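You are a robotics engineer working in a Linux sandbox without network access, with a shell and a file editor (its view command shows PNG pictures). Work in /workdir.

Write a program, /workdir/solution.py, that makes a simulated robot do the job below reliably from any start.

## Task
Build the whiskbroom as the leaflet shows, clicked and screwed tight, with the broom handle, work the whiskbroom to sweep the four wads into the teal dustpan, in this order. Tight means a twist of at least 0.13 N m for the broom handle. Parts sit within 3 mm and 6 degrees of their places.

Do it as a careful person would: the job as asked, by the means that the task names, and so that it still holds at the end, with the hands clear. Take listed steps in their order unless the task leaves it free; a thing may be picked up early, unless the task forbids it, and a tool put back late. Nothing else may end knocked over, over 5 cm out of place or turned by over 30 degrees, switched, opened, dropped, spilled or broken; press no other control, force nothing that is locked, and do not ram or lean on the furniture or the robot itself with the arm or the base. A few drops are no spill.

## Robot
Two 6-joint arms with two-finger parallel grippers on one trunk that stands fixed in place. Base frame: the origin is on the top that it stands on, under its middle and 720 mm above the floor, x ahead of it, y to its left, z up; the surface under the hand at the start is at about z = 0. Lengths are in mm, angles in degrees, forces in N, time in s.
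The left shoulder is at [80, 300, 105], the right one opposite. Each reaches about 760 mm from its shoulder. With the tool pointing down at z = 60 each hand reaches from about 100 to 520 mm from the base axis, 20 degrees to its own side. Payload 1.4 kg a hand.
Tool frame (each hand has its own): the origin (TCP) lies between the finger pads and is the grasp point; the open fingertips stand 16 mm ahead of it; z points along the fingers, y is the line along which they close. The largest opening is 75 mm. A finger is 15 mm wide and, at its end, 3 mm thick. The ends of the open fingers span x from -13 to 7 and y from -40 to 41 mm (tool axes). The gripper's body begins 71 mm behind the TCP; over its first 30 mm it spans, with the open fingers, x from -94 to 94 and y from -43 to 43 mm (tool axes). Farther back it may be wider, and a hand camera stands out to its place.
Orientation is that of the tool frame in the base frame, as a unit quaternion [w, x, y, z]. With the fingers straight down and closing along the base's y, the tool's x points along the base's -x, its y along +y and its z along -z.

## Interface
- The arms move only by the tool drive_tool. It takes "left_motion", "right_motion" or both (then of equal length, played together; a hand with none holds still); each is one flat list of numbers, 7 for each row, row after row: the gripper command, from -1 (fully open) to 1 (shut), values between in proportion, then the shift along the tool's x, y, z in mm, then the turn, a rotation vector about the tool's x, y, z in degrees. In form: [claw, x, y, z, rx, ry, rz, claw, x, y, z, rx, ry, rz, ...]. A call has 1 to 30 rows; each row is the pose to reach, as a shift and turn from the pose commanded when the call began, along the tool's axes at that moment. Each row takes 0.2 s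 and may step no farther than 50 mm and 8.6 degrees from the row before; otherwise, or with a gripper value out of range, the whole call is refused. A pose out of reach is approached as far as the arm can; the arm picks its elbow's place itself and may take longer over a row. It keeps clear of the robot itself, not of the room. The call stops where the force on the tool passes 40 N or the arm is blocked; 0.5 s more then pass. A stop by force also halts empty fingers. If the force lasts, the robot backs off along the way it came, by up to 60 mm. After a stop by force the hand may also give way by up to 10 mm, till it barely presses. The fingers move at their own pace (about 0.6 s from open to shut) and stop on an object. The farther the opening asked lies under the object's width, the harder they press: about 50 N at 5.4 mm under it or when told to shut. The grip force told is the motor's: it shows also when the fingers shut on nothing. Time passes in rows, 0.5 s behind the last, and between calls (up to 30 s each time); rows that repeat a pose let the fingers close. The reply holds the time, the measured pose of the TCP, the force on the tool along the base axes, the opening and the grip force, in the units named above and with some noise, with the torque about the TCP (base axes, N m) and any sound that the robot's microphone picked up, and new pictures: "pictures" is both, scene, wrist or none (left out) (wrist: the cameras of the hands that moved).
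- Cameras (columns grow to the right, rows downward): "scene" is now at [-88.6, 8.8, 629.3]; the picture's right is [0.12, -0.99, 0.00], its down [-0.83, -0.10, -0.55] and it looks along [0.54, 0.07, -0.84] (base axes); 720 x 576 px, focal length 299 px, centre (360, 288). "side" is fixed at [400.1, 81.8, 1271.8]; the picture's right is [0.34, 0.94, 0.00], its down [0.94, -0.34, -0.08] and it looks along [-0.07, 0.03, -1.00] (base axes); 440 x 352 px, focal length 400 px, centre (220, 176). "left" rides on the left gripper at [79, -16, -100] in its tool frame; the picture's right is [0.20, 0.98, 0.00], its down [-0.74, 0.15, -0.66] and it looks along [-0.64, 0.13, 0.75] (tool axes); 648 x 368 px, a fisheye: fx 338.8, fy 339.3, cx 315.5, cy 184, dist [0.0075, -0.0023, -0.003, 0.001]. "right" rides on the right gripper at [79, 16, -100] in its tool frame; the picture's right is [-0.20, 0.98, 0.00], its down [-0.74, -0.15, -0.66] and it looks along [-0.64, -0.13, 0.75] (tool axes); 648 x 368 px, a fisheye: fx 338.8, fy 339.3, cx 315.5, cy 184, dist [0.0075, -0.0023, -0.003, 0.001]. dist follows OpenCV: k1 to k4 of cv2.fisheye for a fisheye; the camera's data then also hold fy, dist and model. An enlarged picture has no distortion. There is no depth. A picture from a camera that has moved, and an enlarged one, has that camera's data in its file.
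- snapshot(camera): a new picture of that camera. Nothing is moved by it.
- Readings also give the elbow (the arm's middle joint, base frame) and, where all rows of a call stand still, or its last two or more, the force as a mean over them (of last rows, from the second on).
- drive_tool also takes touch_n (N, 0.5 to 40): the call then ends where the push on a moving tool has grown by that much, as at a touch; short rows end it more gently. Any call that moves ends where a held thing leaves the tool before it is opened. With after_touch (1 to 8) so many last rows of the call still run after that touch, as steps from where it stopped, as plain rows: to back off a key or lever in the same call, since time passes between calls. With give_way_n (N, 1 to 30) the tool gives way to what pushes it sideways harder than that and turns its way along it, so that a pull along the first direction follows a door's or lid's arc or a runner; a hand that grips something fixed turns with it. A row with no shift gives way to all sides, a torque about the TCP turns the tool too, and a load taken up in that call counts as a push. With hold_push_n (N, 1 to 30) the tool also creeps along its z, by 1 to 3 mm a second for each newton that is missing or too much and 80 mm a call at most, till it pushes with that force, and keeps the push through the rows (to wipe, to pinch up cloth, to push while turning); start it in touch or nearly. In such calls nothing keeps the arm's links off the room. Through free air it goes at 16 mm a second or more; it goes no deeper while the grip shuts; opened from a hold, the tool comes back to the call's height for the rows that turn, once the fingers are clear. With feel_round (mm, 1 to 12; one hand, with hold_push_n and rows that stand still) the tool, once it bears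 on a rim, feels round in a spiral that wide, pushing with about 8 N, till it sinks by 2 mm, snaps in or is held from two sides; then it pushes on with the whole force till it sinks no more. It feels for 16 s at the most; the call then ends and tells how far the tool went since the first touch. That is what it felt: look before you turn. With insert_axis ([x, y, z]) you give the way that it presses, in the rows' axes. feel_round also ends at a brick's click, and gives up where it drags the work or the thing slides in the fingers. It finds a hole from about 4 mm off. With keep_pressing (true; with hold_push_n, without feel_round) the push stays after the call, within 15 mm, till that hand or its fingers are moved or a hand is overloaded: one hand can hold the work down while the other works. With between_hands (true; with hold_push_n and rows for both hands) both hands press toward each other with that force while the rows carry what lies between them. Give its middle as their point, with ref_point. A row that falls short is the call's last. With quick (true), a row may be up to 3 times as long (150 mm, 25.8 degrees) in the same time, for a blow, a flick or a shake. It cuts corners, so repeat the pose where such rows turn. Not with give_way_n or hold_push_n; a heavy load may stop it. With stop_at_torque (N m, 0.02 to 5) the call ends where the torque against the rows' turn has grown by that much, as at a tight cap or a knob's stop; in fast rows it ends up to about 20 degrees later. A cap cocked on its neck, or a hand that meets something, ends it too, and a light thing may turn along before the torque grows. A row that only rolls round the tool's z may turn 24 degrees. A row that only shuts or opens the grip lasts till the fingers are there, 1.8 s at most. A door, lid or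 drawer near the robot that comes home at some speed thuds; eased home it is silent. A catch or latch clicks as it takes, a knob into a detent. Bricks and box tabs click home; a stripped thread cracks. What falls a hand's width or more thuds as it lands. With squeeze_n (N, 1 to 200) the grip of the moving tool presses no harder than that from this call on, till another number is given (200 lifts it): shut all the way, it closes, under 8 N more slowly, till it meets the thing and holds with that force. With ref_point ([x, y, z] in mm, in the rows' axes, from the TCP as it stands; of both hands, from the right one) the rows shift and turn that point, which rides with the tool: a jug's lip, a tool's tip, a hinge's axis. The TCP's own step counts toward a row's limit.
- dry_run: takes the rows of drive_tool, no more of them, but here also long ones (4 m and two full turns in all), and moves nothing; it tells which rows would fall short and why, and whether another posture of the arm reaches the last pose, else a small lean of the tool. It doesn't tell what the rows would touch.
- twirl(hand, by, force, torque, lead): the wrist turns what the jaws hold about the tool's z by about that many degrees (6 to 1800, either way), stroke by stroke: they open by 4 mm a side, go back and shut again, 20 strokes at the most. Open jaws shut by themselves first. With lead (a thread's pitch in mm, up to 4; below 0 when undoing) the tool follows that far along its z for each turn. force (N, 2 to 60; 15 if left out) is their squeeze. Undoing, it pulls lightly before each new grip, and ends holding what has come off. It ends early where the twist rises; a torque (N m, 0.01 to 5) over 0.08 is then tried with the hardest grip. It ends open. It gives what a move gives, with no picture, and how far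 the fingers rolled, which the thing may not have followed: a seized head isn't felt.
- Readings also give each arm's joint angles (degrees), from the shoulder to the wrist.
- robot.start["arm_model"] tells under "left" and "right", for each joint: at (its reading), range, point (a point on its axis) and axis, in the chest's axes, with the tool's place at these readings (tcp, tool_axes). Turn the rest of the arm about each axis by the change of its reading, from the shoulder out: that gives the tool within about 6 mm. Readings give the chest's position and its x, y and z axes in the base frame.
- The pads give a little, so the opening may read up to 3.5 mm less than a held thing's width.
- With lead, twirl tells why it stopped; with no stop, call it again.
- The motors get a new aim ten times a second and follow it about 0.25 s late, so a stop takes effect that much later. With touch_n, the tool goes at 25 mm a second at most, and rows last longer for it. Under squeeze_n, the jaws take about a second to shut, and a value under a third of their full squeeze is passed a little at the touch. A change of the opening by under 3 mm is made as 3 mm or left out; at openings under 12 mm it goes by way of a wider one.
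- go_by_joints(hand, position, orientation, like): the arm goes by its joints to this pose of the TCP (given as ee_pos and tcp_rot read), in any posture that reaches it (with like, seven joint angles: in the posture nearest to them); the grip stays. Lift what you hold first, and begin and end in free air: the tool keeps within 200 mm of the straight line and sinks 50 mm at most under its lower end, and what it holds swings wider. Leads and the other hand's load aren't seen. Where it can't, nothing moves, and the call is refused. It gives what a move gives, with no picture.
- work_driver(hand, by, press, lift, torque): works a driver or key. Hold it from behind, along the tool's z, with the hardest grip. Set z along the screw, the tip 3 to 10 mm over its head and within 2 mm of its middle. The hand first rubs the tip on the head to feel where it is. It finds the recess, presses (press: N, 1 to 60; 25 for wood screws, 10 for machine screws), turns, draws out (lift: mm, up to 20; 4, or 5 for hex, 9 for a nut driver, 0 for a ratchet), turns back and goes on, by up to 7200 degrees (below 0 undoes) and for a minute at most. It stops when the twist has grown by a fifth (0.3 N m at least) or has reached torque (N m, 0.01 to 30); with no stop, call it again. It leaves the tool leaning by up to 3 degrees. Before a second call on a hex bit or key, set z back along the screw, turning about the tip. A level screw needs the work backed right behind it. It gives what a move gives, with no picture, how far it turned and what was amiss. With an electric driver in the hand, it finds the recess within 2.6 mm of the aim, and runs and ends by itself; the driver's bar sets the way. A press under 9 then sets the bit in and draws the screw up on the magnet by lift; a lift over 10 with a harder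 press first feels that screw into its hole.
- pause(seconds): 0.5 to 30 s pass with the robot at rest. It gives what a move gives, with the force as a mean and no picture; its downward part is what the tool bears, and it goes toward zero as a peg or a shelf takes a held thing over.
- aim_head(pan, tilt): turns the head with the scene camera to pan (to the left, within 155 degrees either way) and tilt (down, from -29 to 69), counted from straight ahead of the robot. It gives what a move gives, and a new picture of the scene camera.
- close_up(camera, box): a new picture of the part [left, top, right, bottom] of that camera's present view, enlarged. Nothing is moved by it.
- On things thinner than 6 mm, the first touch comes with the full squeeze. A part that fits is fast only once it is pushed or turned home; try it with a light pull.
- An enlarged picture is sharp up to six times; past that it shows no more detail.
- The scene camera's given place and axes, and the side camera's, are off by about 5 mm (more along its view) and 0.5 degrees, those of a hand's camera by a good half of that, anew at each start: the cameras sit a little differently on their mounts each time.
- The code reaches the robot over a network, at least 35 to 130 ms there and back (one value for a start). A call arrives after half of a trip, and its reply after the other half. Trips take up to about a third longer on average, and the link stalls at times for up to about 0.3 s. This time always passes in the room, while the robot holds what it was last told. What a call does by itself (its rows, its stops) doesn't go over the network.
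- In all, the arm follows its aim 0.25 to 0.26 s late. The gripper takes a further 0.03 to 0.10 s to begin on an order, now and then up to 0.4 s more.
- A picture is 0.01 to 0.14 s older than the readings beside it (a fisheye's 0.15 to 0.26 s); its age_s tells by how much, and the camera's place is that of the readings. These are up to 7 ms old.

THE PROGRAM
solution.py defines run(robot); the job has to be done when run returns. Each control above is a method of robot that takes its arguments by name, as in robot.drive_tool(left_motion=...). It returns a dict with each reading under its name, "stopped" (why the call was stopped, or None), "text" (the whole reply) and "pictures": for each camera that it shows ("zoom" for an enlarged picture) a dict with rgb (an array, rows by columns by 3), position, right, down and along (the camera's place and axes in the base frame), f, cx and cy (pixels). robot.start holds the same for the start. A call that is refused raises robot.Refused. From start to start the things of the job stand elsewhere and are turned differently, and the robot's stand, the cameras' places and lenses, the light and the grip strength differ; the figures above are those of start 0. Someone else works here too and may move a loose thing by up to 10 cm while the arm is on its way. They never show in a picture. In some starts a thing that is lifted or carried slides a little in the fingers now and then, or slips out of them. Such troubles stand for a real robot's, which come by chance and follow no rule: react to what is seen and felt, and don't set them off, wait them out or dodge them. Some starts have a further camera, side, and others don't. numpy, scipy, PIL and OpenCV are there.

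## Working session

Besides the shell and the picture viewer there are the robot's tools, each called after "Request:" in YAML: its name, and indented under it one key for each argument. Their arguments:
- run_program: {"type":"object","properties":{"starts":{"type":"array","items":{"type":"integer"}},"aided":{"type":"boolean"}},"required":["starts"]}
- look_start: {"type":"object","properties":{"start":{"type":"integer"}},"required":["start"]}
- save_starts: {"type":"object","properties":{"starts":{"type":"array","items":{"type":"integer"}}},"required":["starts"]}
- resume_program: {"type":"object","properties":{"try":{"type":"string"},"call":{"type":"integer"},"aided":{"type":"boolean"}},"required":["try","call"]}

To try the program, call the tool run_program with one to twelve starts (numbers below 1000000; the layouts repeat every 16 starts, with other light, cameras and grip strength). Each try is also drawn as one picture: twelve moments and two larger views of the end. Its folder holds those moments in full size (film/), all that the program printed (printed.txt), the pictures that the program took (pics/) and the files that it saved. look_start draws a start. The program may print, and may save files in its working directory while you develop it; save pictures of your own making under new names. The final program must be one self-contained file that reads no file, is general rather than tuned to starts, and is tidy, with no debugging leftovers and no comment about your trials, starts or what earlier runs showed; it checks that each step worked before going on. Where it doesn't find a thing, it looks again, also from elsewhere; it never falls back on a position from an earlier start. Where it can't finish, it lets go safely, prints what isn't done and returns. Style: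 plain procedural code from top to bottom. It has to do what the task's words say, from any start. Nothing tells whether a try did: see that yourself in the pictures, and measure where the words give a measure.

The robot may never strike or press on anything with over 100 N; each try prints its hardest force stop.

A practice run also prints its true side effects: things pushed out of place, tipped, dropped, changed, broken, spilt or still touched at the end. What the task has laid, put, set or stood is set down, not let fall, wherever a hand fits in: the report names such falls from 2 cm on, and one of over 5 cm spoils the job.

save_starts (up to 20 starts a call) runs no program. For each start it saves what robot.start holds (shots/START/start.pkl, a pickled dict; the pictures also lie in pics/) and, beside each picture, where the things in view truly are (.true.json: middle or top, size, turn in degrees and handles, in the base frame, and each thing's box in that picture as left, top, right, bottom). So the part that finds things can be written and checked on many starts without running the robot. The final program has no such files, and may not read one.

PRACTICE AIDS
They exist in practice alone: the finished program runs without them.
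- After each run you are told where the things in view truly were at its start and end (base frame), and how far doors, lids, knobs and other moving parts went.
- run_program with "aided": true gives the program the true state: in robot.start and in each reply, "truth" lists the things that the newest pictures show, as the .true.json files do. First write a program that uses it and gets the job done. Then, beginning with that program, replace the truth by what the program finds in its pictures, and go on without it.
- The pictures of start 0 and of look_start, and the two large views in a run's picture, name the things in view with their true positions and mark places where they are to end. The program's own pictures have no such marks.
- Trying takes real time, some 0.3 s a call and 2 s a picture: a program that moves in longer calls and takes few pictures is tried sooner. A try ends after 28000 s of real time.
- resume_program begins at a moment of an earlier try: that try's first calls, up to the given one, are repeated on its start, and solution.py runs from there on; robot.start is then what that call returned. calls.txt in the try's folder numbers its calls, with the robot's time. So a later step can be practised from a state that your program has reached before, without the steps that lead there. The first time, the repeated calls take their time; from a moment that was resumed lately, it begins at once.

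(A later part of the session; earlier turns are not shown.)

```bash
cd /workdir && ls && wc -l src/*.py dev/*.py && cat mk
```

```text
dev
lg
mk
pics
runs
shots
solution.py
src
start0
v
   121 src/10_math.py
   184 src/20_arm.py
   149 src/30_shapes.py
   243 src/40_see.py
   258 src/45_parts.py
   317 src/50_move.py
   151 src/55_grip.py
   104 src/60_start.py
   366 src/70_fetch.py
    42 dev/base.py
    12 dev/ck.py
    46 dev/design.py
    43 dev/draw.py
     7 dev/e1.py
     8 dev/e10.py
    15 dev/e2.py
    36 dev/e3.py
    15 dev/e4.py
    40 dev/e5.py
    19 dev/e6.py
    46 dev/e7.py
    12 dev/e8.py
    39 dev/e9.py
    31 dev/exp1.py
    22 dev/fake.py
   117 dev/fit.py
    75 dev/hook.py
    47 dev/kin.py
     5 dev/lib.py
    33 dev/mv.py
     9 dev/names.py
    15 dev/ov.py
    12 dev/ov2.py
    12 dev/ready.py
    12 dev/sv.py
     8 dev/t1.py
    22 dev/t10.py
    11 dev/t11.py
    18 dev/t12.py
    25 dev/t13.py
     7 dev/t14.py
     5 dev/t15.py
    10 dev/t16.py
    10 dev/t17.py
     9 dev/t2.py
     8 dev/t20.py
    38 dev/t21.py
     4 dev/t22.py
    24 dev/t23.py
    12 dev/t24.py
     9 dev/t25.py
    10 dev/t26.py
    28 dev/t27.py
    10 dev/t3.py
     8 dev/t30.py
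    29 dev/t31.py
    26 dev/t32.py
    15 dev/t33.py
    11 dev/t34.py
    14 dev/t4.py
    31 dev/t5.py
    26 dev/t6.py
    24 dev/t7.py
    16 dev/t8.py
    19 dev/t9.py
    19 dev/viz.py
  3169 total
#!/usr/bin/env python3
import sys,glob,base64,zlib,pickle
src=''.join(open(f).read() for f in sorted(glob.glob('/workdir/src/*.py')))
res=''
if len(sys.argv)>2:
    raw=open(glob.glob(f'/workdir/runs/{sys.argv[2]}*/ck_{sys.argv[3]}.pkl')[0],'rb').read(); res=base64.b64encode(zlib.compress(raw)).decode(); print('resume at call',pickle.loads(raw)[0])
src+=open('/workdir/dev/hook.py').read()+open(f'/workdir/dev/{sys.argv[1]}.py').read()+f'\nRESUME={res!r}\n'
open('/workdir/solution.py','w').write(src)
exec(src.replace("open('log.txt','w',buffering=1)",'None'))
```

```bash
cd /workdir && cat src/10_math.py src/20_arm.py
```

```text
"""Build the whiskbroom in its jig and sweep the wads into the dustpan.

Lengths are in mm and angles in degrees. A pose is a 4 x 4 matrix. All places are
kept in the kit's frame: its origin is on the table under the middle of the jig,
x points away from the robot, y along the bristle bar to the left, and z up.
Each arm learns where it truly is in that frame from its own camera's pictures.
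"""
import math

import cv2
import numpy as np
from scipy.optimize import least_squares, minimize
from scipy.spatial import ConvexHull
from scipy.spatial.distance import cdist


class Trouble(Exception):
    """A step could not be done; the message says which."""


# ---------------------------------------------------------------- poses

UP = np.array([0.0, 0.0, 1.0])


def unit(v):
    v = np.asarray(v, float)
    return v / np.maximum(np.linalg.norm(v, axis=-1, keepdims=True), 1e-12)


def length(v):
    return float(np.linalg.norm(v))


def wrap(angle, period=360.0):
    return (angle + period / 2) % period - period / 2


def heading(v):
    return math.degrees(math.atan2(v[1], v[0]))


def angle_between(a, b):
    return math.degrees(math.acos(np.clip(unit(a) @ unit(b), -1, 1)))


def shift(x, y=None, z=None):
    pose = np.eye(4)
    pose[:3, 3] = x if y is None else (x, y, z)
    return pose


def turn(vector):
    pose = np.eye(4)
    pose[:3, :3] = cv2.Rodrigues(np.radians(np.asarray(vector, float)))[0]
    return pose


def turn_x(angle):
    return turn([angle, 0, 0])


def turn_y(angle):
    return turn([0, angle, 0])


def turn_z(angle):
    return turn([0, 0, angle])


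def turn_vector(pose):
    """The rotation vector of a pose."""
    r = pose[:3, :3]
    v = np.array([r[2, 1] - r[1, 2], r[0, 2] - r[2, 0], r[1, 0] - r[0, 1]]) / 2
    sine, cosine = length(v), (np.trace(r) - 1) / 2
    if cosine < -0.99:
        return np.degrees(cv2.Rodrigues(np.ascontiguousarray(r))[0].ravel())
    return unit(v) * math.degrees(math.atan2(sine, cosine))


def inverse(pose):
    back = np.eye(4)
    back[:3, :3] = pose[:3, :3].T
    back[:3, 3] = -pose[:3, :3].T @ pose[:3, 3]
    return back


def carry(pose, points):
    return np.asarray(points, float) @ pose[:3, :3].T + pose[:3, 3]


def nudged(pose, change):
    """The pose shifted and turned about its own origin, along the outer axes."""
    new = pose.copy()
    new[:3, :3] = turn(change[3:6])[:3, :3] @ pose[:3, :3]
    new[:3, 3] += change[:3]
    return new


def change_between(a, b):
    """The change that nudges pose a to pose b."""
    return np.r_[b[:3, 3] - a[:3, 3], turn_vector(b[:3, :3] @ a[:3, :3].T)]


def frame(origin, z, x):
    """The pose with this origin and z axis whose x axis is nearest to x."""
    pose = shift(origin)
    pose[:3, 2] = unit(z)
    pose[:3, 1] = unit(np.cross(z, x))
    pose[:3, 0] = np.cross(pose[:3, 1], pose[:3, 2])
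    return pose


def leaning(point, toward, lean):
    """A tool pose with level jaws that leans from straight down toward a heading.

    With a lean above zero the camera is on the lower side.
    """
    return shift(point) @ turn_z(toward) @ turn_y(180 - lean)


# ---------------------------------------------------------------- arm model

SIDE = {"left": 1, "right": -1}
OTHER = {"left": "right", "right": "left"}
JOINT_RANGE = np.array([[-148, 173], [-88, 118], [24, 175], [-88, 88], [2, 178], [-118, 118.0]])
WRIST_TO_TOOL = np.array([44, 0, 166.2])
LINK_MASS = (0, 1.47, 0.98, 0.47, 0.4, 0.7)
JOINT_LEVER = np.array([8, 8, 7, 5, 4, 2.5])
FRICTION_LAG = np.array([0.2, 0.3, 0.35, 0.55, 0.55, 0.65])
STIFFNESS = np.radians([360, 360, 360, 14.5, 11, 10])
PARKED = {"left": np.array([-35, 0, 75, 60, 90, 0.0]), "right": np.array([-10, 0, 75, 60, 90, 0.0])}

# An arm's calibration: base pose, joint offsets, camera mount, sag per N m, play.
BASE, OFFSET, MOUNT, SAG, PLAY = (slice(6 * i, 6 * i + 6) for i in range(5))
CALIBRATION_GUESS = np.r_[[0] * 18, 0, 0.04, 0.03, 0.27, 0.65, 0, -0.1, -0.05, -0.02, -0.03, -0.03, -0.1]
CALIBRATION_DOUBT = np.r_[45, 40, 6, 0.7, 1, 5, 0.01, 0.7, 1, 4, 3, 4, 4, 2.5, 4, 0.25, 0.25, 0.25,
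                          0.001, 0.02, 0.04, 0.1, 0.2, 0.001, [0.04] * 6]

arms = {}
world = {}


def links(hand, joints):
    """The poses of the six links and of the tool by the drawing, in the base frame."""
    s = SIDE[hand]
    steps = (shift(60, 300 * s, 104.9) @ turn_z(-s * joints[0]),
             shift(20, 0, 0) @ turn_y(joints[1]),
             shift(0, 0, 264) @ turn_y(joints[2]),
             shift(-60, 0, 245) @ turn_y(joints[3]),
             shift(0, 0, 74) @ turn_x(-s * (joints[4] - 90)),
             turn_z(-s * joints[5]),
             shift(WRIST_TO_TOOL))
    poses = [steps[0]]
    for step in steps[1:]:
        poses.append(poses[-1] @ step)
    return poses


def drawn_joints(hand, pose):
    """The joint angles for a tool pose, or an array of poses, in the base frame."""
    s = SIDE[hand]
    r = pose[..., :3, :3]
    x, y, z = np.moveaxis(pose[..., :3, 3] - r @ WRIST_TO_TOOL - (60, 300 * s, 104.9), -1, 0)
    swing = np.arctan2(y, x)
    aside = [np.cos(swing) * r[..., 1, i] - np.sin(swing) * r[..., 0, i] for i in range(3)]
    pitch = np.arctan2(np.cos(swing) * r[..., 0, 2] + np.sin(swing) * r[..., 1, 2], r[..., 2, 2]) % (2 * np.pi)
    out, high = np.hypot(x, y) - 20 - 74 * np.sin(pitch), z - 74 * np.cos(pitch)
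    forearm = math.hypot(60, 245)
    bend = np.arccos(np.clip((out ** 2 + high ** 2 - 264 ** 2 - forearm ** 2) / (2 * 264 * forearm), -1, 1))
    shoulder = np.arctan2(out, high) - np.arctan2(forearm * np.sin(bend), 264 + forearm * np.cos(bend))
    elbow = bend + math.atan2(60, 245)
    return np.degrees(np.stack([-s * swing, shoulder, elbow, pitch - shoulder - elbow,
                                np.pi / 2 + s * np.arcsin(np.clip(aside[2], -1, 1)),
                                -s * np.arctan2(aside[0], aside[1])], -1))


def joint_axes(hand, poses):
    s = SIDE[hand]
    return np.array([-s * poses[0][:3, 2], poses[1][:3, 1], poses[2][:3, 1], poses[3][:3, 1],
                     -s * poses[4][:3, 0], -s * poses[5][:3, 2]])


def weight_torques(hand, joints):
    """The torque of the arm's own weight on each joint, in N m."""
    poses = links(hand, joints)
    at = np.array([pose[:3, 3] for pose in poses[:6]])
    centres = np.array([at[0], (at[1] + at[2]) / 2, (at[2] + at[3]) / 2, 0.3 * at[3] + 0.7 * at[4],
                        carry(poses[5], [0, 0, 10]), carry(poses[5], [5, 0, 90])])
    levers = np.array([LINK_MASS[i:] @ (centres[i:] - at[i]) for i in range(6)])
    return (joint_axes(hand, poses) * np.cross(levers, -9.81 * UP)).sum(1) / 1000


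def base_pose(calibration):
    return nudged(np.eye(4), calibration[BASE])


def true_links(hand, joints):
    """Where the links and the tool truly are when the joints read like this."""
    c = arms[hand]["calibration"]
    base = base_pose(c)
    return [base @ pose for pose in links(hand, joints + c[OFFSET] + c[SAG] * weight_torques(hand, joints))]


def lead_for(hand, joints, point, force, torque=(0, 0, 0)):
    """How far each joint's aim must lead for the tool to bear with a force at a point and with a torque."""
    poses = true_links(hand, joints)
    levers = (point - np.array([pose[:3, 3] for pose in poses[:6]])) / 1000
    torques = (joint_axes(hand, poses) * (np.cross(levers, force) + torque)).sum(1)
    return torques * (1 / STIFFNESS + arms[hand]["calibration"][SAG])


def tool_at(hand, joints):
    return true_links(hand, joints)[-1]


def rough_joints(hand, poses):
    """The joint readings for tool poses if the arm did not sag."""
    c = arms[hand]["calibration"]
    return drawn_joints(hand, inverse(base_pose(c)) @ poses) - c[OFFSET]


def joints_for(hand, pose, spare=1.5):
    """The joint readings that truly bring the tool to a pose, or None if it is out of reach."""
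    joints = rough_joints(hand, pose)
    if joint_room(joints) < spare - 1:
        return None
    joints = joints - arms[hand]["calibration"][SAG] * weight_torques(hand, joints)
    return joints if joint_room(joints) >= spare else None


def joint_room(joints):
    """How far the nearest joint is from its end stop; a nearly stretched elbow counts as one."""
    return np.minimum(joints - JOINT_RANGE[:, 0], JOINT_RANGE[:, 1] - joints).min(-1)


def read_pose(hand):
    """The tool's pose in the base frame as the motors tell it."""
    reading = world["reading"]
    w, *v = unit(reading[hand + "_tcp_rot"])
    return shift(reading[hand + "_ee_pos"]) @ turn(unit(v) * 2 * math.degrees(math.atan2(length(v), w)))


def read_joints(hand):
    return drawn_joints(hand, read_pose(hand))


def arm_state(hand):
    """The joint readings, the weight on each joint and the side from which each is pulled."""
    joints = read_joints(hand)
    return joints, weight_torques(hand, joints), arms[hand]["pull"]


def note_aim(hand, aim):
    """Keep track of how a new aim takes up first the friction and then the play of each joint."""
    arm = arms[hand]
    ahead = arm["lag"] + aim - arm["aim"]
    arm["aim"], arm["lag"] = aim, np.clip(ahead, -FRICTION_LAG, FRICTION_LAG)
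    arm["pull"] = np.clip(arm["pull"] + (ahead - arm["lag"]) / 0.1, -1, 1)


def tool_in_state(hand, state, c):
    joints, torques, pull = state
    return base_pose(c) @ links(hand, joints + c[OFFSET] + c[SAG] * torques + c[PLAY] * pull)[-1]


def camera_mount(hand, c):
    return nudged(arms[hand]["mount"], c[MOUNT])


def tool_now(hand):
    return tool_in_state(hand, arm_state(hand), arms[hand]["calibration"])


def opening(hand):
    return world["reading"][hand + "_width"]


def recalibrate(hand):
    """Fit the arm's calibration to all camera poses that were measured on the kit."""
    arm = arms[hand]

    def misfit(c):
        mount = camera_mount(hand, c)
        rows = [(c - CALIBRATION_GUESS) / CALIBRATION_DOUBT]
        for state, camera, weight in arm["fixes"]:
            row = weight @ change_between(camera, tool_in_state(hand, state, c) @ mount)
            rows.append(row / (1 + row @ row / 20) ** 0.25)
        if "mount seen" in arm:
            rows.append(arm["mount seen"][1] @ change_between(arm["mount seen"][0], mount))
        return np.concatenate(rows)

    fit = least_squares(misfit, arm["calibration"], x_scale=np.minimum(CALIBRATION_DOUBT, 3), max_nfev=8)
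    arm["calibration"], arm["doubt"] = fit.x, np.linalg.inv(fit.jac.T @ fit.jac)


def expected_camera(hand, state):
    """Where the calibration puts the hand's camera, and the covariance of that pose."""
    c = arms[hand]["calibration"]
    cameras = [tool_in_state(hand, state, c + d) @ camera_mount(hand, c + d)
               for d in np.vstack([np.zeros(len(c)), 0.001 * np.eye(len(c))])]
    slopes = np.array([change_between(cameras[0], camera) for camera in cameras[1:]]).T / 0.001
    return cameras[0], slopes @ arms[hand]["doubt"] @ slopes.T
```

```bash
cd /workdir && cat src/30_shapes.py src/40_see.py
```

```text
# ---------------------------------------------------------------- shapes
# A solid is a convex body: its corners, its planes and its edges with the two faces at each.


def solid(corners):
    corners = np.asarray(corners, float)
    hull = ConvexHull(corners)
    edges, faces = [], []
    for i, triangle in enumerate(hull.simplices):
        for k, j in enumerate(hull.neighbors[i]):
            if j > i and hull.equations[i, :3] @ hull.equations[j, :3] < 0.9999:
                edges.append(corners[np.delete(triangle, k)])
                faces.append(hull.equations[[i, j], :3])
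    return {"corners": corners[hull.vertices], "planes": np.unique(hull.equations.round(5), axis=0),
            "edges": np.array(edges), "faces": np.array(faces)}


def block(xs, ys, zs):
    return solid([(x, y, z) for x in xs for y in ys for z in zs])


def box(half_x, half_y, z0, z1, x=0.0, y=0.0):
    return block((x - half_x, x + half_x), (y - half_y, y + half_y), (z0, z1))


def circle(radius, z, sides=24):
    a = np.arange(sides) * 2 * np.pi / sides
    return np.c_[radius * np.cos(a), radius * np.sin(a), np.full(sides, z)]


def drum(*rings, sides=24):
    """A round solid through rings given as (radius, z)."""
    return solid(np.vstack([circle(radius, z, sides) for radius, z in rings]))


def outline(points):
    """The edges of a closed polygon."""
    points = np.asarray(points, float)
    return np.stack([points, np.roll(points, -1, 0)], 1)


def rectangle(half_x, half_y, z, x=0.0, y=0.0):
    return outline([(x + a * half_x, y + b * half_y, z) for a, b in ((-1, -1), (1, -1), (1, 1), (-1, 1))])


def placed_planes(shape, pose):
    """The planes of each solid of a shape that stands at a pose."""
    out = []
    for body in shape:
        normals = body["planes"][:, :3] @ pose[:3, :3].T
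        out.append(np.c_[normals, body["planes"][:, 3] - normals @ pose[:3, 3]])
    return out


def ray_span(planes, origin, rays):
    """How far along each ray it enters and leaves a solid."""
    slope = rays @ planes[:, :3].T
    slope[np.abs(slope) < 1e-9] = 1e-9
    t = -(planes[:, :3] @ origin + planes[:, 3]) / slope
    return np.where(slope < 0, t, -1e9).max(1), np.where(slope > 0, t, 1e9).min(1)


def hidden(solids, eye, points, depth=0.7):
    """Which points lie behind one of the solids as seen from the eye."""
    far = np.linalg.norm(points - eye, axis=1)
    rays = (points - eye) / far[:, None]
    out = np.zeros(len(points), bool)
    for planes in solids:
        enter, leave = ray_span(planes, eye, rays)
        out |= np.minimum(leave, far) - np.maximum(enter, 0) > depth
    return out


def gaps(solids, points):
    """About how far each point is from the nearest of the solids; below zero inside one."""
    firsts = np.cumsum([0] + [len(planes) for planes in solids[:-1]])
    planes = np.vstack(solids)
    return np.maximum.reduceat(points @ planes[:, :3].T + planes[:, 3], firsts, axis=1).min(1)


def finger_shape(width, side, pad=0.0):
    """One finger in the tool's frame: a plate that is given by x, thickness and z of its corners."""
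    pieces = (((6.5, 3, 15.5), (-6.5, 3, 15.5), (-55, 18, -38), (-55, 25, -69), (9.5, 25, -69), (8, 14, -30)),
              ((-55, 18, -38), (-94, 24, -51), (-94, 25, -69), (-55, 25, -69)))
    return [solid([(x + math.copysign(pad, x), side * (width / 2 + y), z + pad)
                   for x, thick, z in piece for y in (-pad, thick + pad)]) for piece in pieces]


def gripper_shape(width, pad=1.5):
    return [block((-96, 9), (-46, 46), (-200, -60))] + finger_shape(width, 1, pad) + finger_shape(width, -1, pad)


# The kit.
MAT_TOP = 9.3
BAR_TOP = 101.0
HOLDER_TOP = 41.3
SLOTS = [25.5 * (i - 2.5) for i in range(6)]
HOLDERS = [(x, y) for x in (-150, -40) for y in (155, 215, 275)]
MAT = box(119.8, 299.6, 0, MAT_TOP, x=-90.1)
POSTS = [box(24, 9, MAT_TOP, 97, y=y) for y in (-89, 89)]
HOLDER_BLOCKS = [box(12, 16.8, MAT_TOP, HOLDER_TOP, x, y) for x, y in HOLDERS]
BAR = [box(15, 88, 89, BAR_TOP)]
BAR_LINES = np.vstack([rectangle(15, 88, BAR_TOP)] + [rectangle(5.9, 10.85, BAR_TOP, y=y) for y in SLOTS])
GRID_LINES = np.array([[(-30.4 + 50 * i, -295, MAT_TOP), (-30.4 + 50 * i, 295, MAT_TOP)] for i in range(-3, 2)]
                      + [[(-205, 29.6 + 50 * i, MAT_TOP), (25, 29.6 + 50 * i, MAT_TOP)] for i in range(-6, 6)])
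MAT_LINES = rectangle(119.8, 299.6, MAT_TOP, x=-90.1)
HANDLE_PEG = (-95, -190, MAT_TOP)
SPARE_PEG = box(8, 8, MAT_TOP, 21, -95, -265)
LEAFLET = [solid([(x, y, z) for x, z in ((-9, 0), (183, 270), (198, 0), (198, 270)) for y in (-217, 217)])]

# The parts, each with its origin in the middle of its underside as it stands in the broom.
TUFT = [solid(np.vstack([box(6, 12, 1, 2)["corners"], box(5.3, 10.3, 70, 70.7)["corners"]])), box(5.8, 10.7, 70.7, 84.3),
        solid(np.vstack([box(9, 12.2, 84.3, 95.5)["corners"], box(7.5, 10.7, 96, 97)["corners"]]))]
SHOULDER = [solid([(x, side * y, z) for x in (-15, 15) for side in (-1, 1)
                   for y, z in ((83, 0), (83, 16), (69, 26.5), (16, 47.7))]),
            drum((12, 47.7), (12, 54)), drum((5, 54), (5, 74.8), (3.8, 76), sides=12)]
COLLAR = [drum((14.5, 0), (14.5, 12))]
HANDLE = [drum((10.5, 0), (10.5, 59.8)), drum((8.5, 59.8), (8.5, 113.7), (7.25, 115))]
SLEEVE = [drum((12.6, 0), (12.6, 47))]
RING = shift(0, 0, 19) @ turn_y(90)
CAP = [drum((12.5, 0), (12.5, 11.5), (10.5, 13.5)),
       solid(carry(RING, drum((6.8, -1.75), (7.75, 0), (6.8, 1.75), sides=16)["corners"]))]


def holes(radius, *heights):
    return np.vstack([outline(circle(radius, z, 16)) for z in heights])


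def part(shape, colours, lines=np.zeros((0, 2, 3)), lying=()):
    """What a thing looks like: its solids with their colours, further lines on it, and how it may rest."""
    corners = np.vstack([body["corners"] for body in shape])
    centre = (corners.min(0) + corners.max(0)) / 2
    rests = [tip @ shift(-centre) for tip in [np.eye(4), *lying]]
    return {"shape": shape, "colours": colours, "lines": lines, "centre": centre,
            "radius": np.linalg.norm(corners - centre, axis=1).max(),
            "rests": [shift(0, 0, -carry(rest, corners)[:, 2].min()) @ rest for rest in rests]}


TUFTS = [f"tuft {i + 1}" for i in range(6)]
PARTS = {"bar": part(BAR, ["orange"], BAR_LINES[4:]),
         "shoulder": part(SHOULDER, ["orange"] * 3, rectangle(10.7, 78, 0), [turn_y(90)]),
         "collar": part(COLLAR, ["teal"], holes(5.8, 0, 12), [turn_y(90)]),
         "handle": part(HANDLE, ["white"] * 2, lying=[turn_y(91)]),
         "sleeve": part(SLEEVE, ["black"], holes(9.1, 0, 47), [turn_y(90)]),
         "cap": part(CAP, ["teal"] * 2, holes(9.1, 0),
                     [turn_y(tip) @ turn_z(spin) for tip in (90, 124) for spin in (0, 45, 90, 135)]),
         **{name: part(TUFT, ["brown", "black", "black"], lying=[turn_y(88), turn_x(90)]) for name in TUFTS}}


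# ---------------------------------------------------------------- pictures

# Spaces that the arms keep out of until they have been looked at.
UNSEEN = ("parts' space", "leaflet's space", "dustpan's space", "work space")


def call(control, **arguments):
    """Use one of the robot's controls and keep its readings."""
    reply = getattr(world["robot"], control)(**arguments)
    if "left_ee_pos" in reply:
        world["reading"] = reply
    world["heard"] += str(reply.get("heard", ""))
    return reply


def take_picture(hand, target=None, radius=0.0):
    """An enlarged picture by a hand's camera of a ball round the target, or a wide one."""
    arm = arms[hand]
    state = arm_state(hand)
    tool = tool_in_state(hand, state, arm["calibration"])
    camera = tool @ camera_mount(hand, arm["calibration"])
    window = [60, 0, 570, 200]
    if target is not None:
        focal, centre, (height, width) = arm["lens"]
        seen = carry(inverse(camera), target)
        off_axis = math.atan2(length(seen[:2]), seen[2])
        u, v = unit(seen[:2]) * off_axis * focal + centre
        half = np.clip(math.atan2(radius, length(seen)) * focal + max(0, 8 - v), 40, 300)
        u, v = np.clip(u, half, width - half), np.clip(v, 8, height - 8)
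        tall = min(half, v, height - v)
        window = [int(round(x)) for x in (u - half, v - tall, u + half, v + tall)]
    shot = call("close_up", camera=hand, box=window)["pictures"]["zoom"]
    view = {"hand": hand, "state": state, "camera": camera, "opening": opening(hand), "rgb": shot["rgb"],
            "f": shot["f"], "centre": np.array([shot["cx"], shot["cy"]]),
            "size": np.array(shot["rgb"].shape[1::-1])}
    view["log"] = np.log(cv2.GaussianBlur(shot["rgb"].astype(np.float32), (0, 0), 0.8) + 20)
    view["hands"] = {}
    for side in SIDE:
        view["hands"][side] = placed_planes(gripper_shape(opening(side)), tool_now(side))
        if "held" in arms[side]:
            name, in_tool = arms[side]["held"]
            view["hands"][name] = placed_planes(PARTS[name]["shape"], tool_now(side) @ in_tool)
    return view


def project(view, points, camera=None):
    seen = carry(inverse(view["camera"] if camera is None else camera), points)
    return seen[..., :2] / np.maximum(seen[..., 2:], 1e-3) * view["f"] + view["centre"]


def rays_through(view, pixels):
    return unit(np.c_[(pixels - view["centre"]) / view["f"], np.ones(len(pixels))] @ view["camera"][:3, :3].T)


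def in_picture(view, pixels, border=0):
    return ((pixels > border) & (pixels < view["size"] - border)).all(-1)


def sample(image, pixels):
    """The image's values at pixels given in an array of any shape."""
    flat = pixels.reshape(-1, 2) - 0.5
    grid = np.zeros((len(flat) // 1000 + 1, 1000, 2), np.float32)
    grid.reshape(-1, 2)[:len(flat)] = flat
    values = cv2.remap(image, grid[..., 0], grid[..., 1], cv2.INTER_LINEAR, borderMode=cv2.BORDER_REPLICATE)
    return values.reshape((-1,) + image.shape[2:])[:len(flat)].reshape(pixels.shape[:-1] + image.shape[2:])


def own_gripper(view):
    """The solids of the gripper that carries the view's camera."""
    mount = camera_mount(view["hand"], arms[view["hand"]]["calibration"])
    return placed_planes(gripper_shape(view["opening"]), view["camera"] @ inverse(mount))


def edge_profiles(view, lines, screens, reach, thin):
    """How strong an edge, or a thin bright line, is up to reach pixels to both sides of lines in space.

    Gives the points on the lines that can be seen, their pixels, the directions across the
    lines, the steps along these directions and the strength at each step.
    """
    eye = view["camera"][:3, 3]
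    spans = lines[:, 1] - lines[:, 0]
    in_pixels = (np.linalg.norm(np.cross(spans, unit(lines.mean(1) - eye)), axis=1) * view["f"]
                 / np.linalg.norm(lines.mean(1) - eye, axis=1))
    counts = np.clip(in_pixels / 14, 1, 80).astype(int)
    which = np.repeat(np.arange(len(lines)), counts)
    part = np.concatenate([(np.arange(n) + 0.5) / n for n in counts])
    points = lines[which, 0] + spans[which] * part[:, None]
    pixels = project(view, points)
    keep = in_picture(view, pixels, 8) & (in_pixels[which] > 1.5)
    keep[keep] = ~hidden(screens, eye, points[keep])
    which, points, pixels = which[keep], points[keep], pixels[keep]
    along = unit(project(view, points + 0.5 * unit(spans[which])) - pixels)
    across = along[:, ::-1] * (1, -1)
    wide = 1 + int(thin and view["f"] > 600) + int(thin and view["f"] > 1200)
    steps = np.arange(-reach - 3 * wide, reach + 3.01 * wide, 0.5)
    strip = along * np.minimum(7, 0.35 * in_pixels[which])[:, None]
    profile = sample(view["log"], pixels[:, None, None] + across[:, None, None] * steps[:, None, None]
                     + strip[:, None, None] * np.linspace(-1, 1, 9)[:, None]).mean(2)
    middle = np.arange(6 * wide, len(steps) - 6 * wide)
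    if thin:
        grey = profile.mean(2)
        strength = grey[:, middle] - np.maximum(grey[:, middle - 5 * wide], grey[:, middle + 5 * wide])
    else:
        strength = np.linalg.norm(profile[:, middle + 2] - profile[:, middle - 2], axis=2)
    return points, pixels, across, steps[middle], strength


def find_edges(view, lines, screens, reach, thin=False, together=False):
    """Find the edges that belong to lines in space; together, they must agree on one shift in the picture.

    Gives for each find the point on its line, the pixel found and the direction of the
    search, and the number of places that were tried.
    """
    points, pixels, across, steps, strength = edge_profiles(view, lines, screens, reach, thin)
    rows = np.arange(len(points))
    favour = 1 - 0.4 * (steps / reach) ** 2
    if together and len(points):
        blur = max(1.0, reach / 12)
        votes = cv2.GaussianBlur(cv2.dilate(np.minimum(strength, 0.2), np.ones((1, int(2 * blur) | 1))), (0, 1), 2 * blur)
        shifts = np.mgrid[-1:1:41j, -1:1:41j].reshape(2, -1).T * reach
        shifts = shifts[np.linalg.norm(shifts, axis=1) < reach - 0.5]
        totals = votes[rows, ((shifts @ across.T + reach) * 2).astype(int)].sum(1)
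        moved = across @ shifts[(totals * (1 - 0.15 * (shifts ** 2).sum(1) / reach ** 2)).argmax()]
        favour = 1 - 0.6 * ((steps - moved[:, None]) / (3 * blur)) ** 2
    best = np.clip((strength * favour).argmax(1), 1, len(steps) - 2)
    before, peak, after = (strength[rows, best + i] for i in (-1, 0, 1))
    found = steps[best] + 0.5 * np.clip(0.5 * (before - after) / np.minimum(before - 2 * peak + after, -1e-9), -1, 1)
    good = (peak >= before) & (peak >= after) & ((0.012 < peak) & (peak < 0.15) if thin else peak > 0.06)
    return points[good], (pixels + across * found[:, None])[good], across[good], len(points)


def robust_fit(misfit, size, scale, prior):
    """Gauss-Newton from zero with Cauchy weights: the solution, its misfit and its information."""
    x = np.zeros(size)
    for _ in range(4):
        error, held = misfit(x), prior(x)
        slopes = np.array([(misfit(x + d) - error) / 0.01 for d in np.eye(size) * 0.01]).T
        stiff = np.array([(prior(x + d) - held) / 0.01 for d in np.eye(size) * 0.01]).T
        weighted = slopes.T / (1 + (error / scale) ** 2)
        information = weighted @ slopes
        x = x - np.linalg.solve(information + stiff.T @ stiff, weighted @ error + stiff.T @ held)
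    return x, misfit(x), information


# ---------------------------------------------------------------- finding the kit

def warmth(view):
    """How much redder than blue each pixel is than the grey gripper, and whether it is free of the gripper."""
    smooth = cv2.GaussianBlur(view["rgb"].astype(np.float32), (0, 0), 1.5) + 4
    warm = np.log(smooth[..., 0] / smooth[..., 2])
    pixels = np.mgrid[4:view["size"][0]:8, 4:view["size"][1]:8].T.astype(float)
    eye = view["camera"][:3, 3]
    covered = hidden(own_gripper(view), eye, eye + 400 * rays_through(view, pixels.reshape(-1, 2)))
    free = cv2.resize((~covered).reshape(pixels.shape[:2]).astype(np.float32), tuple(view["size"]))
    return np.dstack([warm - np.median(warm[free < 0.1]), free])


def colour_costs(view, changes):
    """How badly the colours of the kit and the table fit the picture if its camera is nudged in these ways."""
    bodies = ([(MAT, 0.0), (box(190, 400, -10, 0, x=-110), 0.65), (BAR[0], 1.1)]
              + [(body, 0.7) for body in POSTS + HOLDER_BLOCKS]
              + [(box(6, 10, HOLDER_TOP, 84, x, y), 0.9) for x, y in HOLDERS]
              + [(box(9, 12, 84, 106, x, y), 0.0) for x, y in HOLDERS])
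    if "warmth" not in view:
        view["warmth"] = warmth(view)
    eye, axes = view["camera"][:3, 3], view["camera"][:3, :3]
    rays = rays_through(view, np.mgrid[-60:view["size"][0] + 60:6, -60:view["size"][1] + 60:6].T.reshape(-1, 2))
    depth, which = np.full(len(rays), 800.0), np.full(len(rays), -1)
    for i, (body, _) in enumerate(bodies):
        enter, leave = ray_span(body["planes"], eye, rays)
        nearer = (enter < leave) & (enter > 0) & (enter < depth)
        depth[nearer], which[nearer] = enter[nearer], i
    keep = np.random.default_rng(0).random(len(rays)) < np.select([which > 1, which >= 0], [0.4, 0.1], 0)
    points, expected = (rays * depth[:, None])[keep], np.array([colour for _, colour in bodies])[which[keep]]
    costs = []
    for batch in np.array_split(changes, len(changes) // 200 + 1):
        seen = (points - batch[:, None, :3]) @ np.array([turn(change[3:])[:3, :3] @ axes for change in batch])
        pixels = seen[..., :2] / np.maximum(seen[..., 2:], 1) * view["f"] + view["centre"]
        values = sample(view["warmth"], pixels)
        weight = values[..., 1] * in_picture(view, pixels)
        costs.append(((weight * np.minimum(np.abs(values[..., 0] - expected), 0.4)).sum(1) + 12) / (weight.sum(1) + 40))
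    return np.concatenate(costs)


def rough_fix(view, doubt):
    """Bring the view's camera near its true pose by colours; doubt is the covariance of its error."""
    chance = np.random.default_rng(0)
    for count in (3000, 1000, 600, 400, 400, 400):
        changes = chance.multivariate_normal(np.zeros(6), doubt, count)
        best = changes[np.argsort(colour_costs(view, changes))[:24]]
        view["camera"] = nudged(view["camera"], best[:8].mean(0))
        doubt = 1.3 * np.cov(best.T) + 0.05 * doubt


def fine_fix(view, reaches, doubt):
    """Fit the view's camera pose to the lines of the mat and the bar.

    doubt is how far the pose may be off beforehand. Gives the share of the expected
    lines that were found, and the information that the picture holds about the pose.
    """
    expected = view["camera"]
    stiffness = 1 / np.repeat(doubt, 3)
    edges = MAT_LINES if "shoulder" in world["built"] else np.vstack([MAT_LINES, BAR_LINES])
    for reach in reaches:
        screens = all_solids(UNSEEN) + own_gripper(view)
        finds = [find_edges(view, GRID_LINES, screens, reach, thin=True), find_edges(view, edges, screens, reach)]
        points, pixels, across = (np.vstack([find[i] for find in finds]) for i in range(3))
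        if len(points) < 20:
            view["camera"] = expected
            return 0.0, None
        camera = view["camera"]
        change, error, information = robust_fit(
            lambda x: ((project(view, points, nudged(camera, x)) - pixels) * across).sum(1), 6, reach / 4,
            lambda x: stiffness * change_between(expected, nudged(camera, x)))
        view["camera"] = nudged(camera, change)
    return (np.abs(error) < reach / 3).sum() / (finds[0][3] + finds[1][3]), information


def fix_on_kit(view):
    """Calibrate the view's arm further by this picture; tells whether the kit was found in it."""
    hand = view["hand"]
    known = len(arms[hand]["fixes"])
    expected, doubt = expected_camera(hand, view["state"])
    view["camera"] = expected
    if max(np.diag(doubt) / np.repeat([2.5, 0.5], 3) ** 2) > 1:
        rough_fix(view, 1.5 * doubt)
    share, information = fine_fix(view, (12, 9, 6, 4, 3, 2) if known < 4 else (8, 5, 3, 2), (8, 2))
    if not known and share > 0.3:
        squares = np.array([(x, y, 0, 0, 0, 0) for x in (-50, 0, 50) for y in (-100, -50, 0, 50, 100)])
        view["camera"] = nudged(view["camera"], squares[colour_costs(view, squares).argmin()])
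        share, information = fine_fix(view, (6, 4, 3, 2), (8, 2))
    view["share"] = share
    if share > 0.5:
        spread = np.linalg.inv(information + 1e-4 * np.eye(6)) + np.diag(np.repeat([0.35, 0.08], 3) ** 2)
        surprise = change_between(expected, view["camera"])
        if surprise @ np.linalg.solve(doubt + spread, surprise) < 70:
            arms[hand]["fixes"].append((view["state"], view["camera"], np.linalg.cholesky(np.linalg.inv(spread)).T))
            recalibrate(hand)
            return True
    view["camera"] = expected
    return False
```

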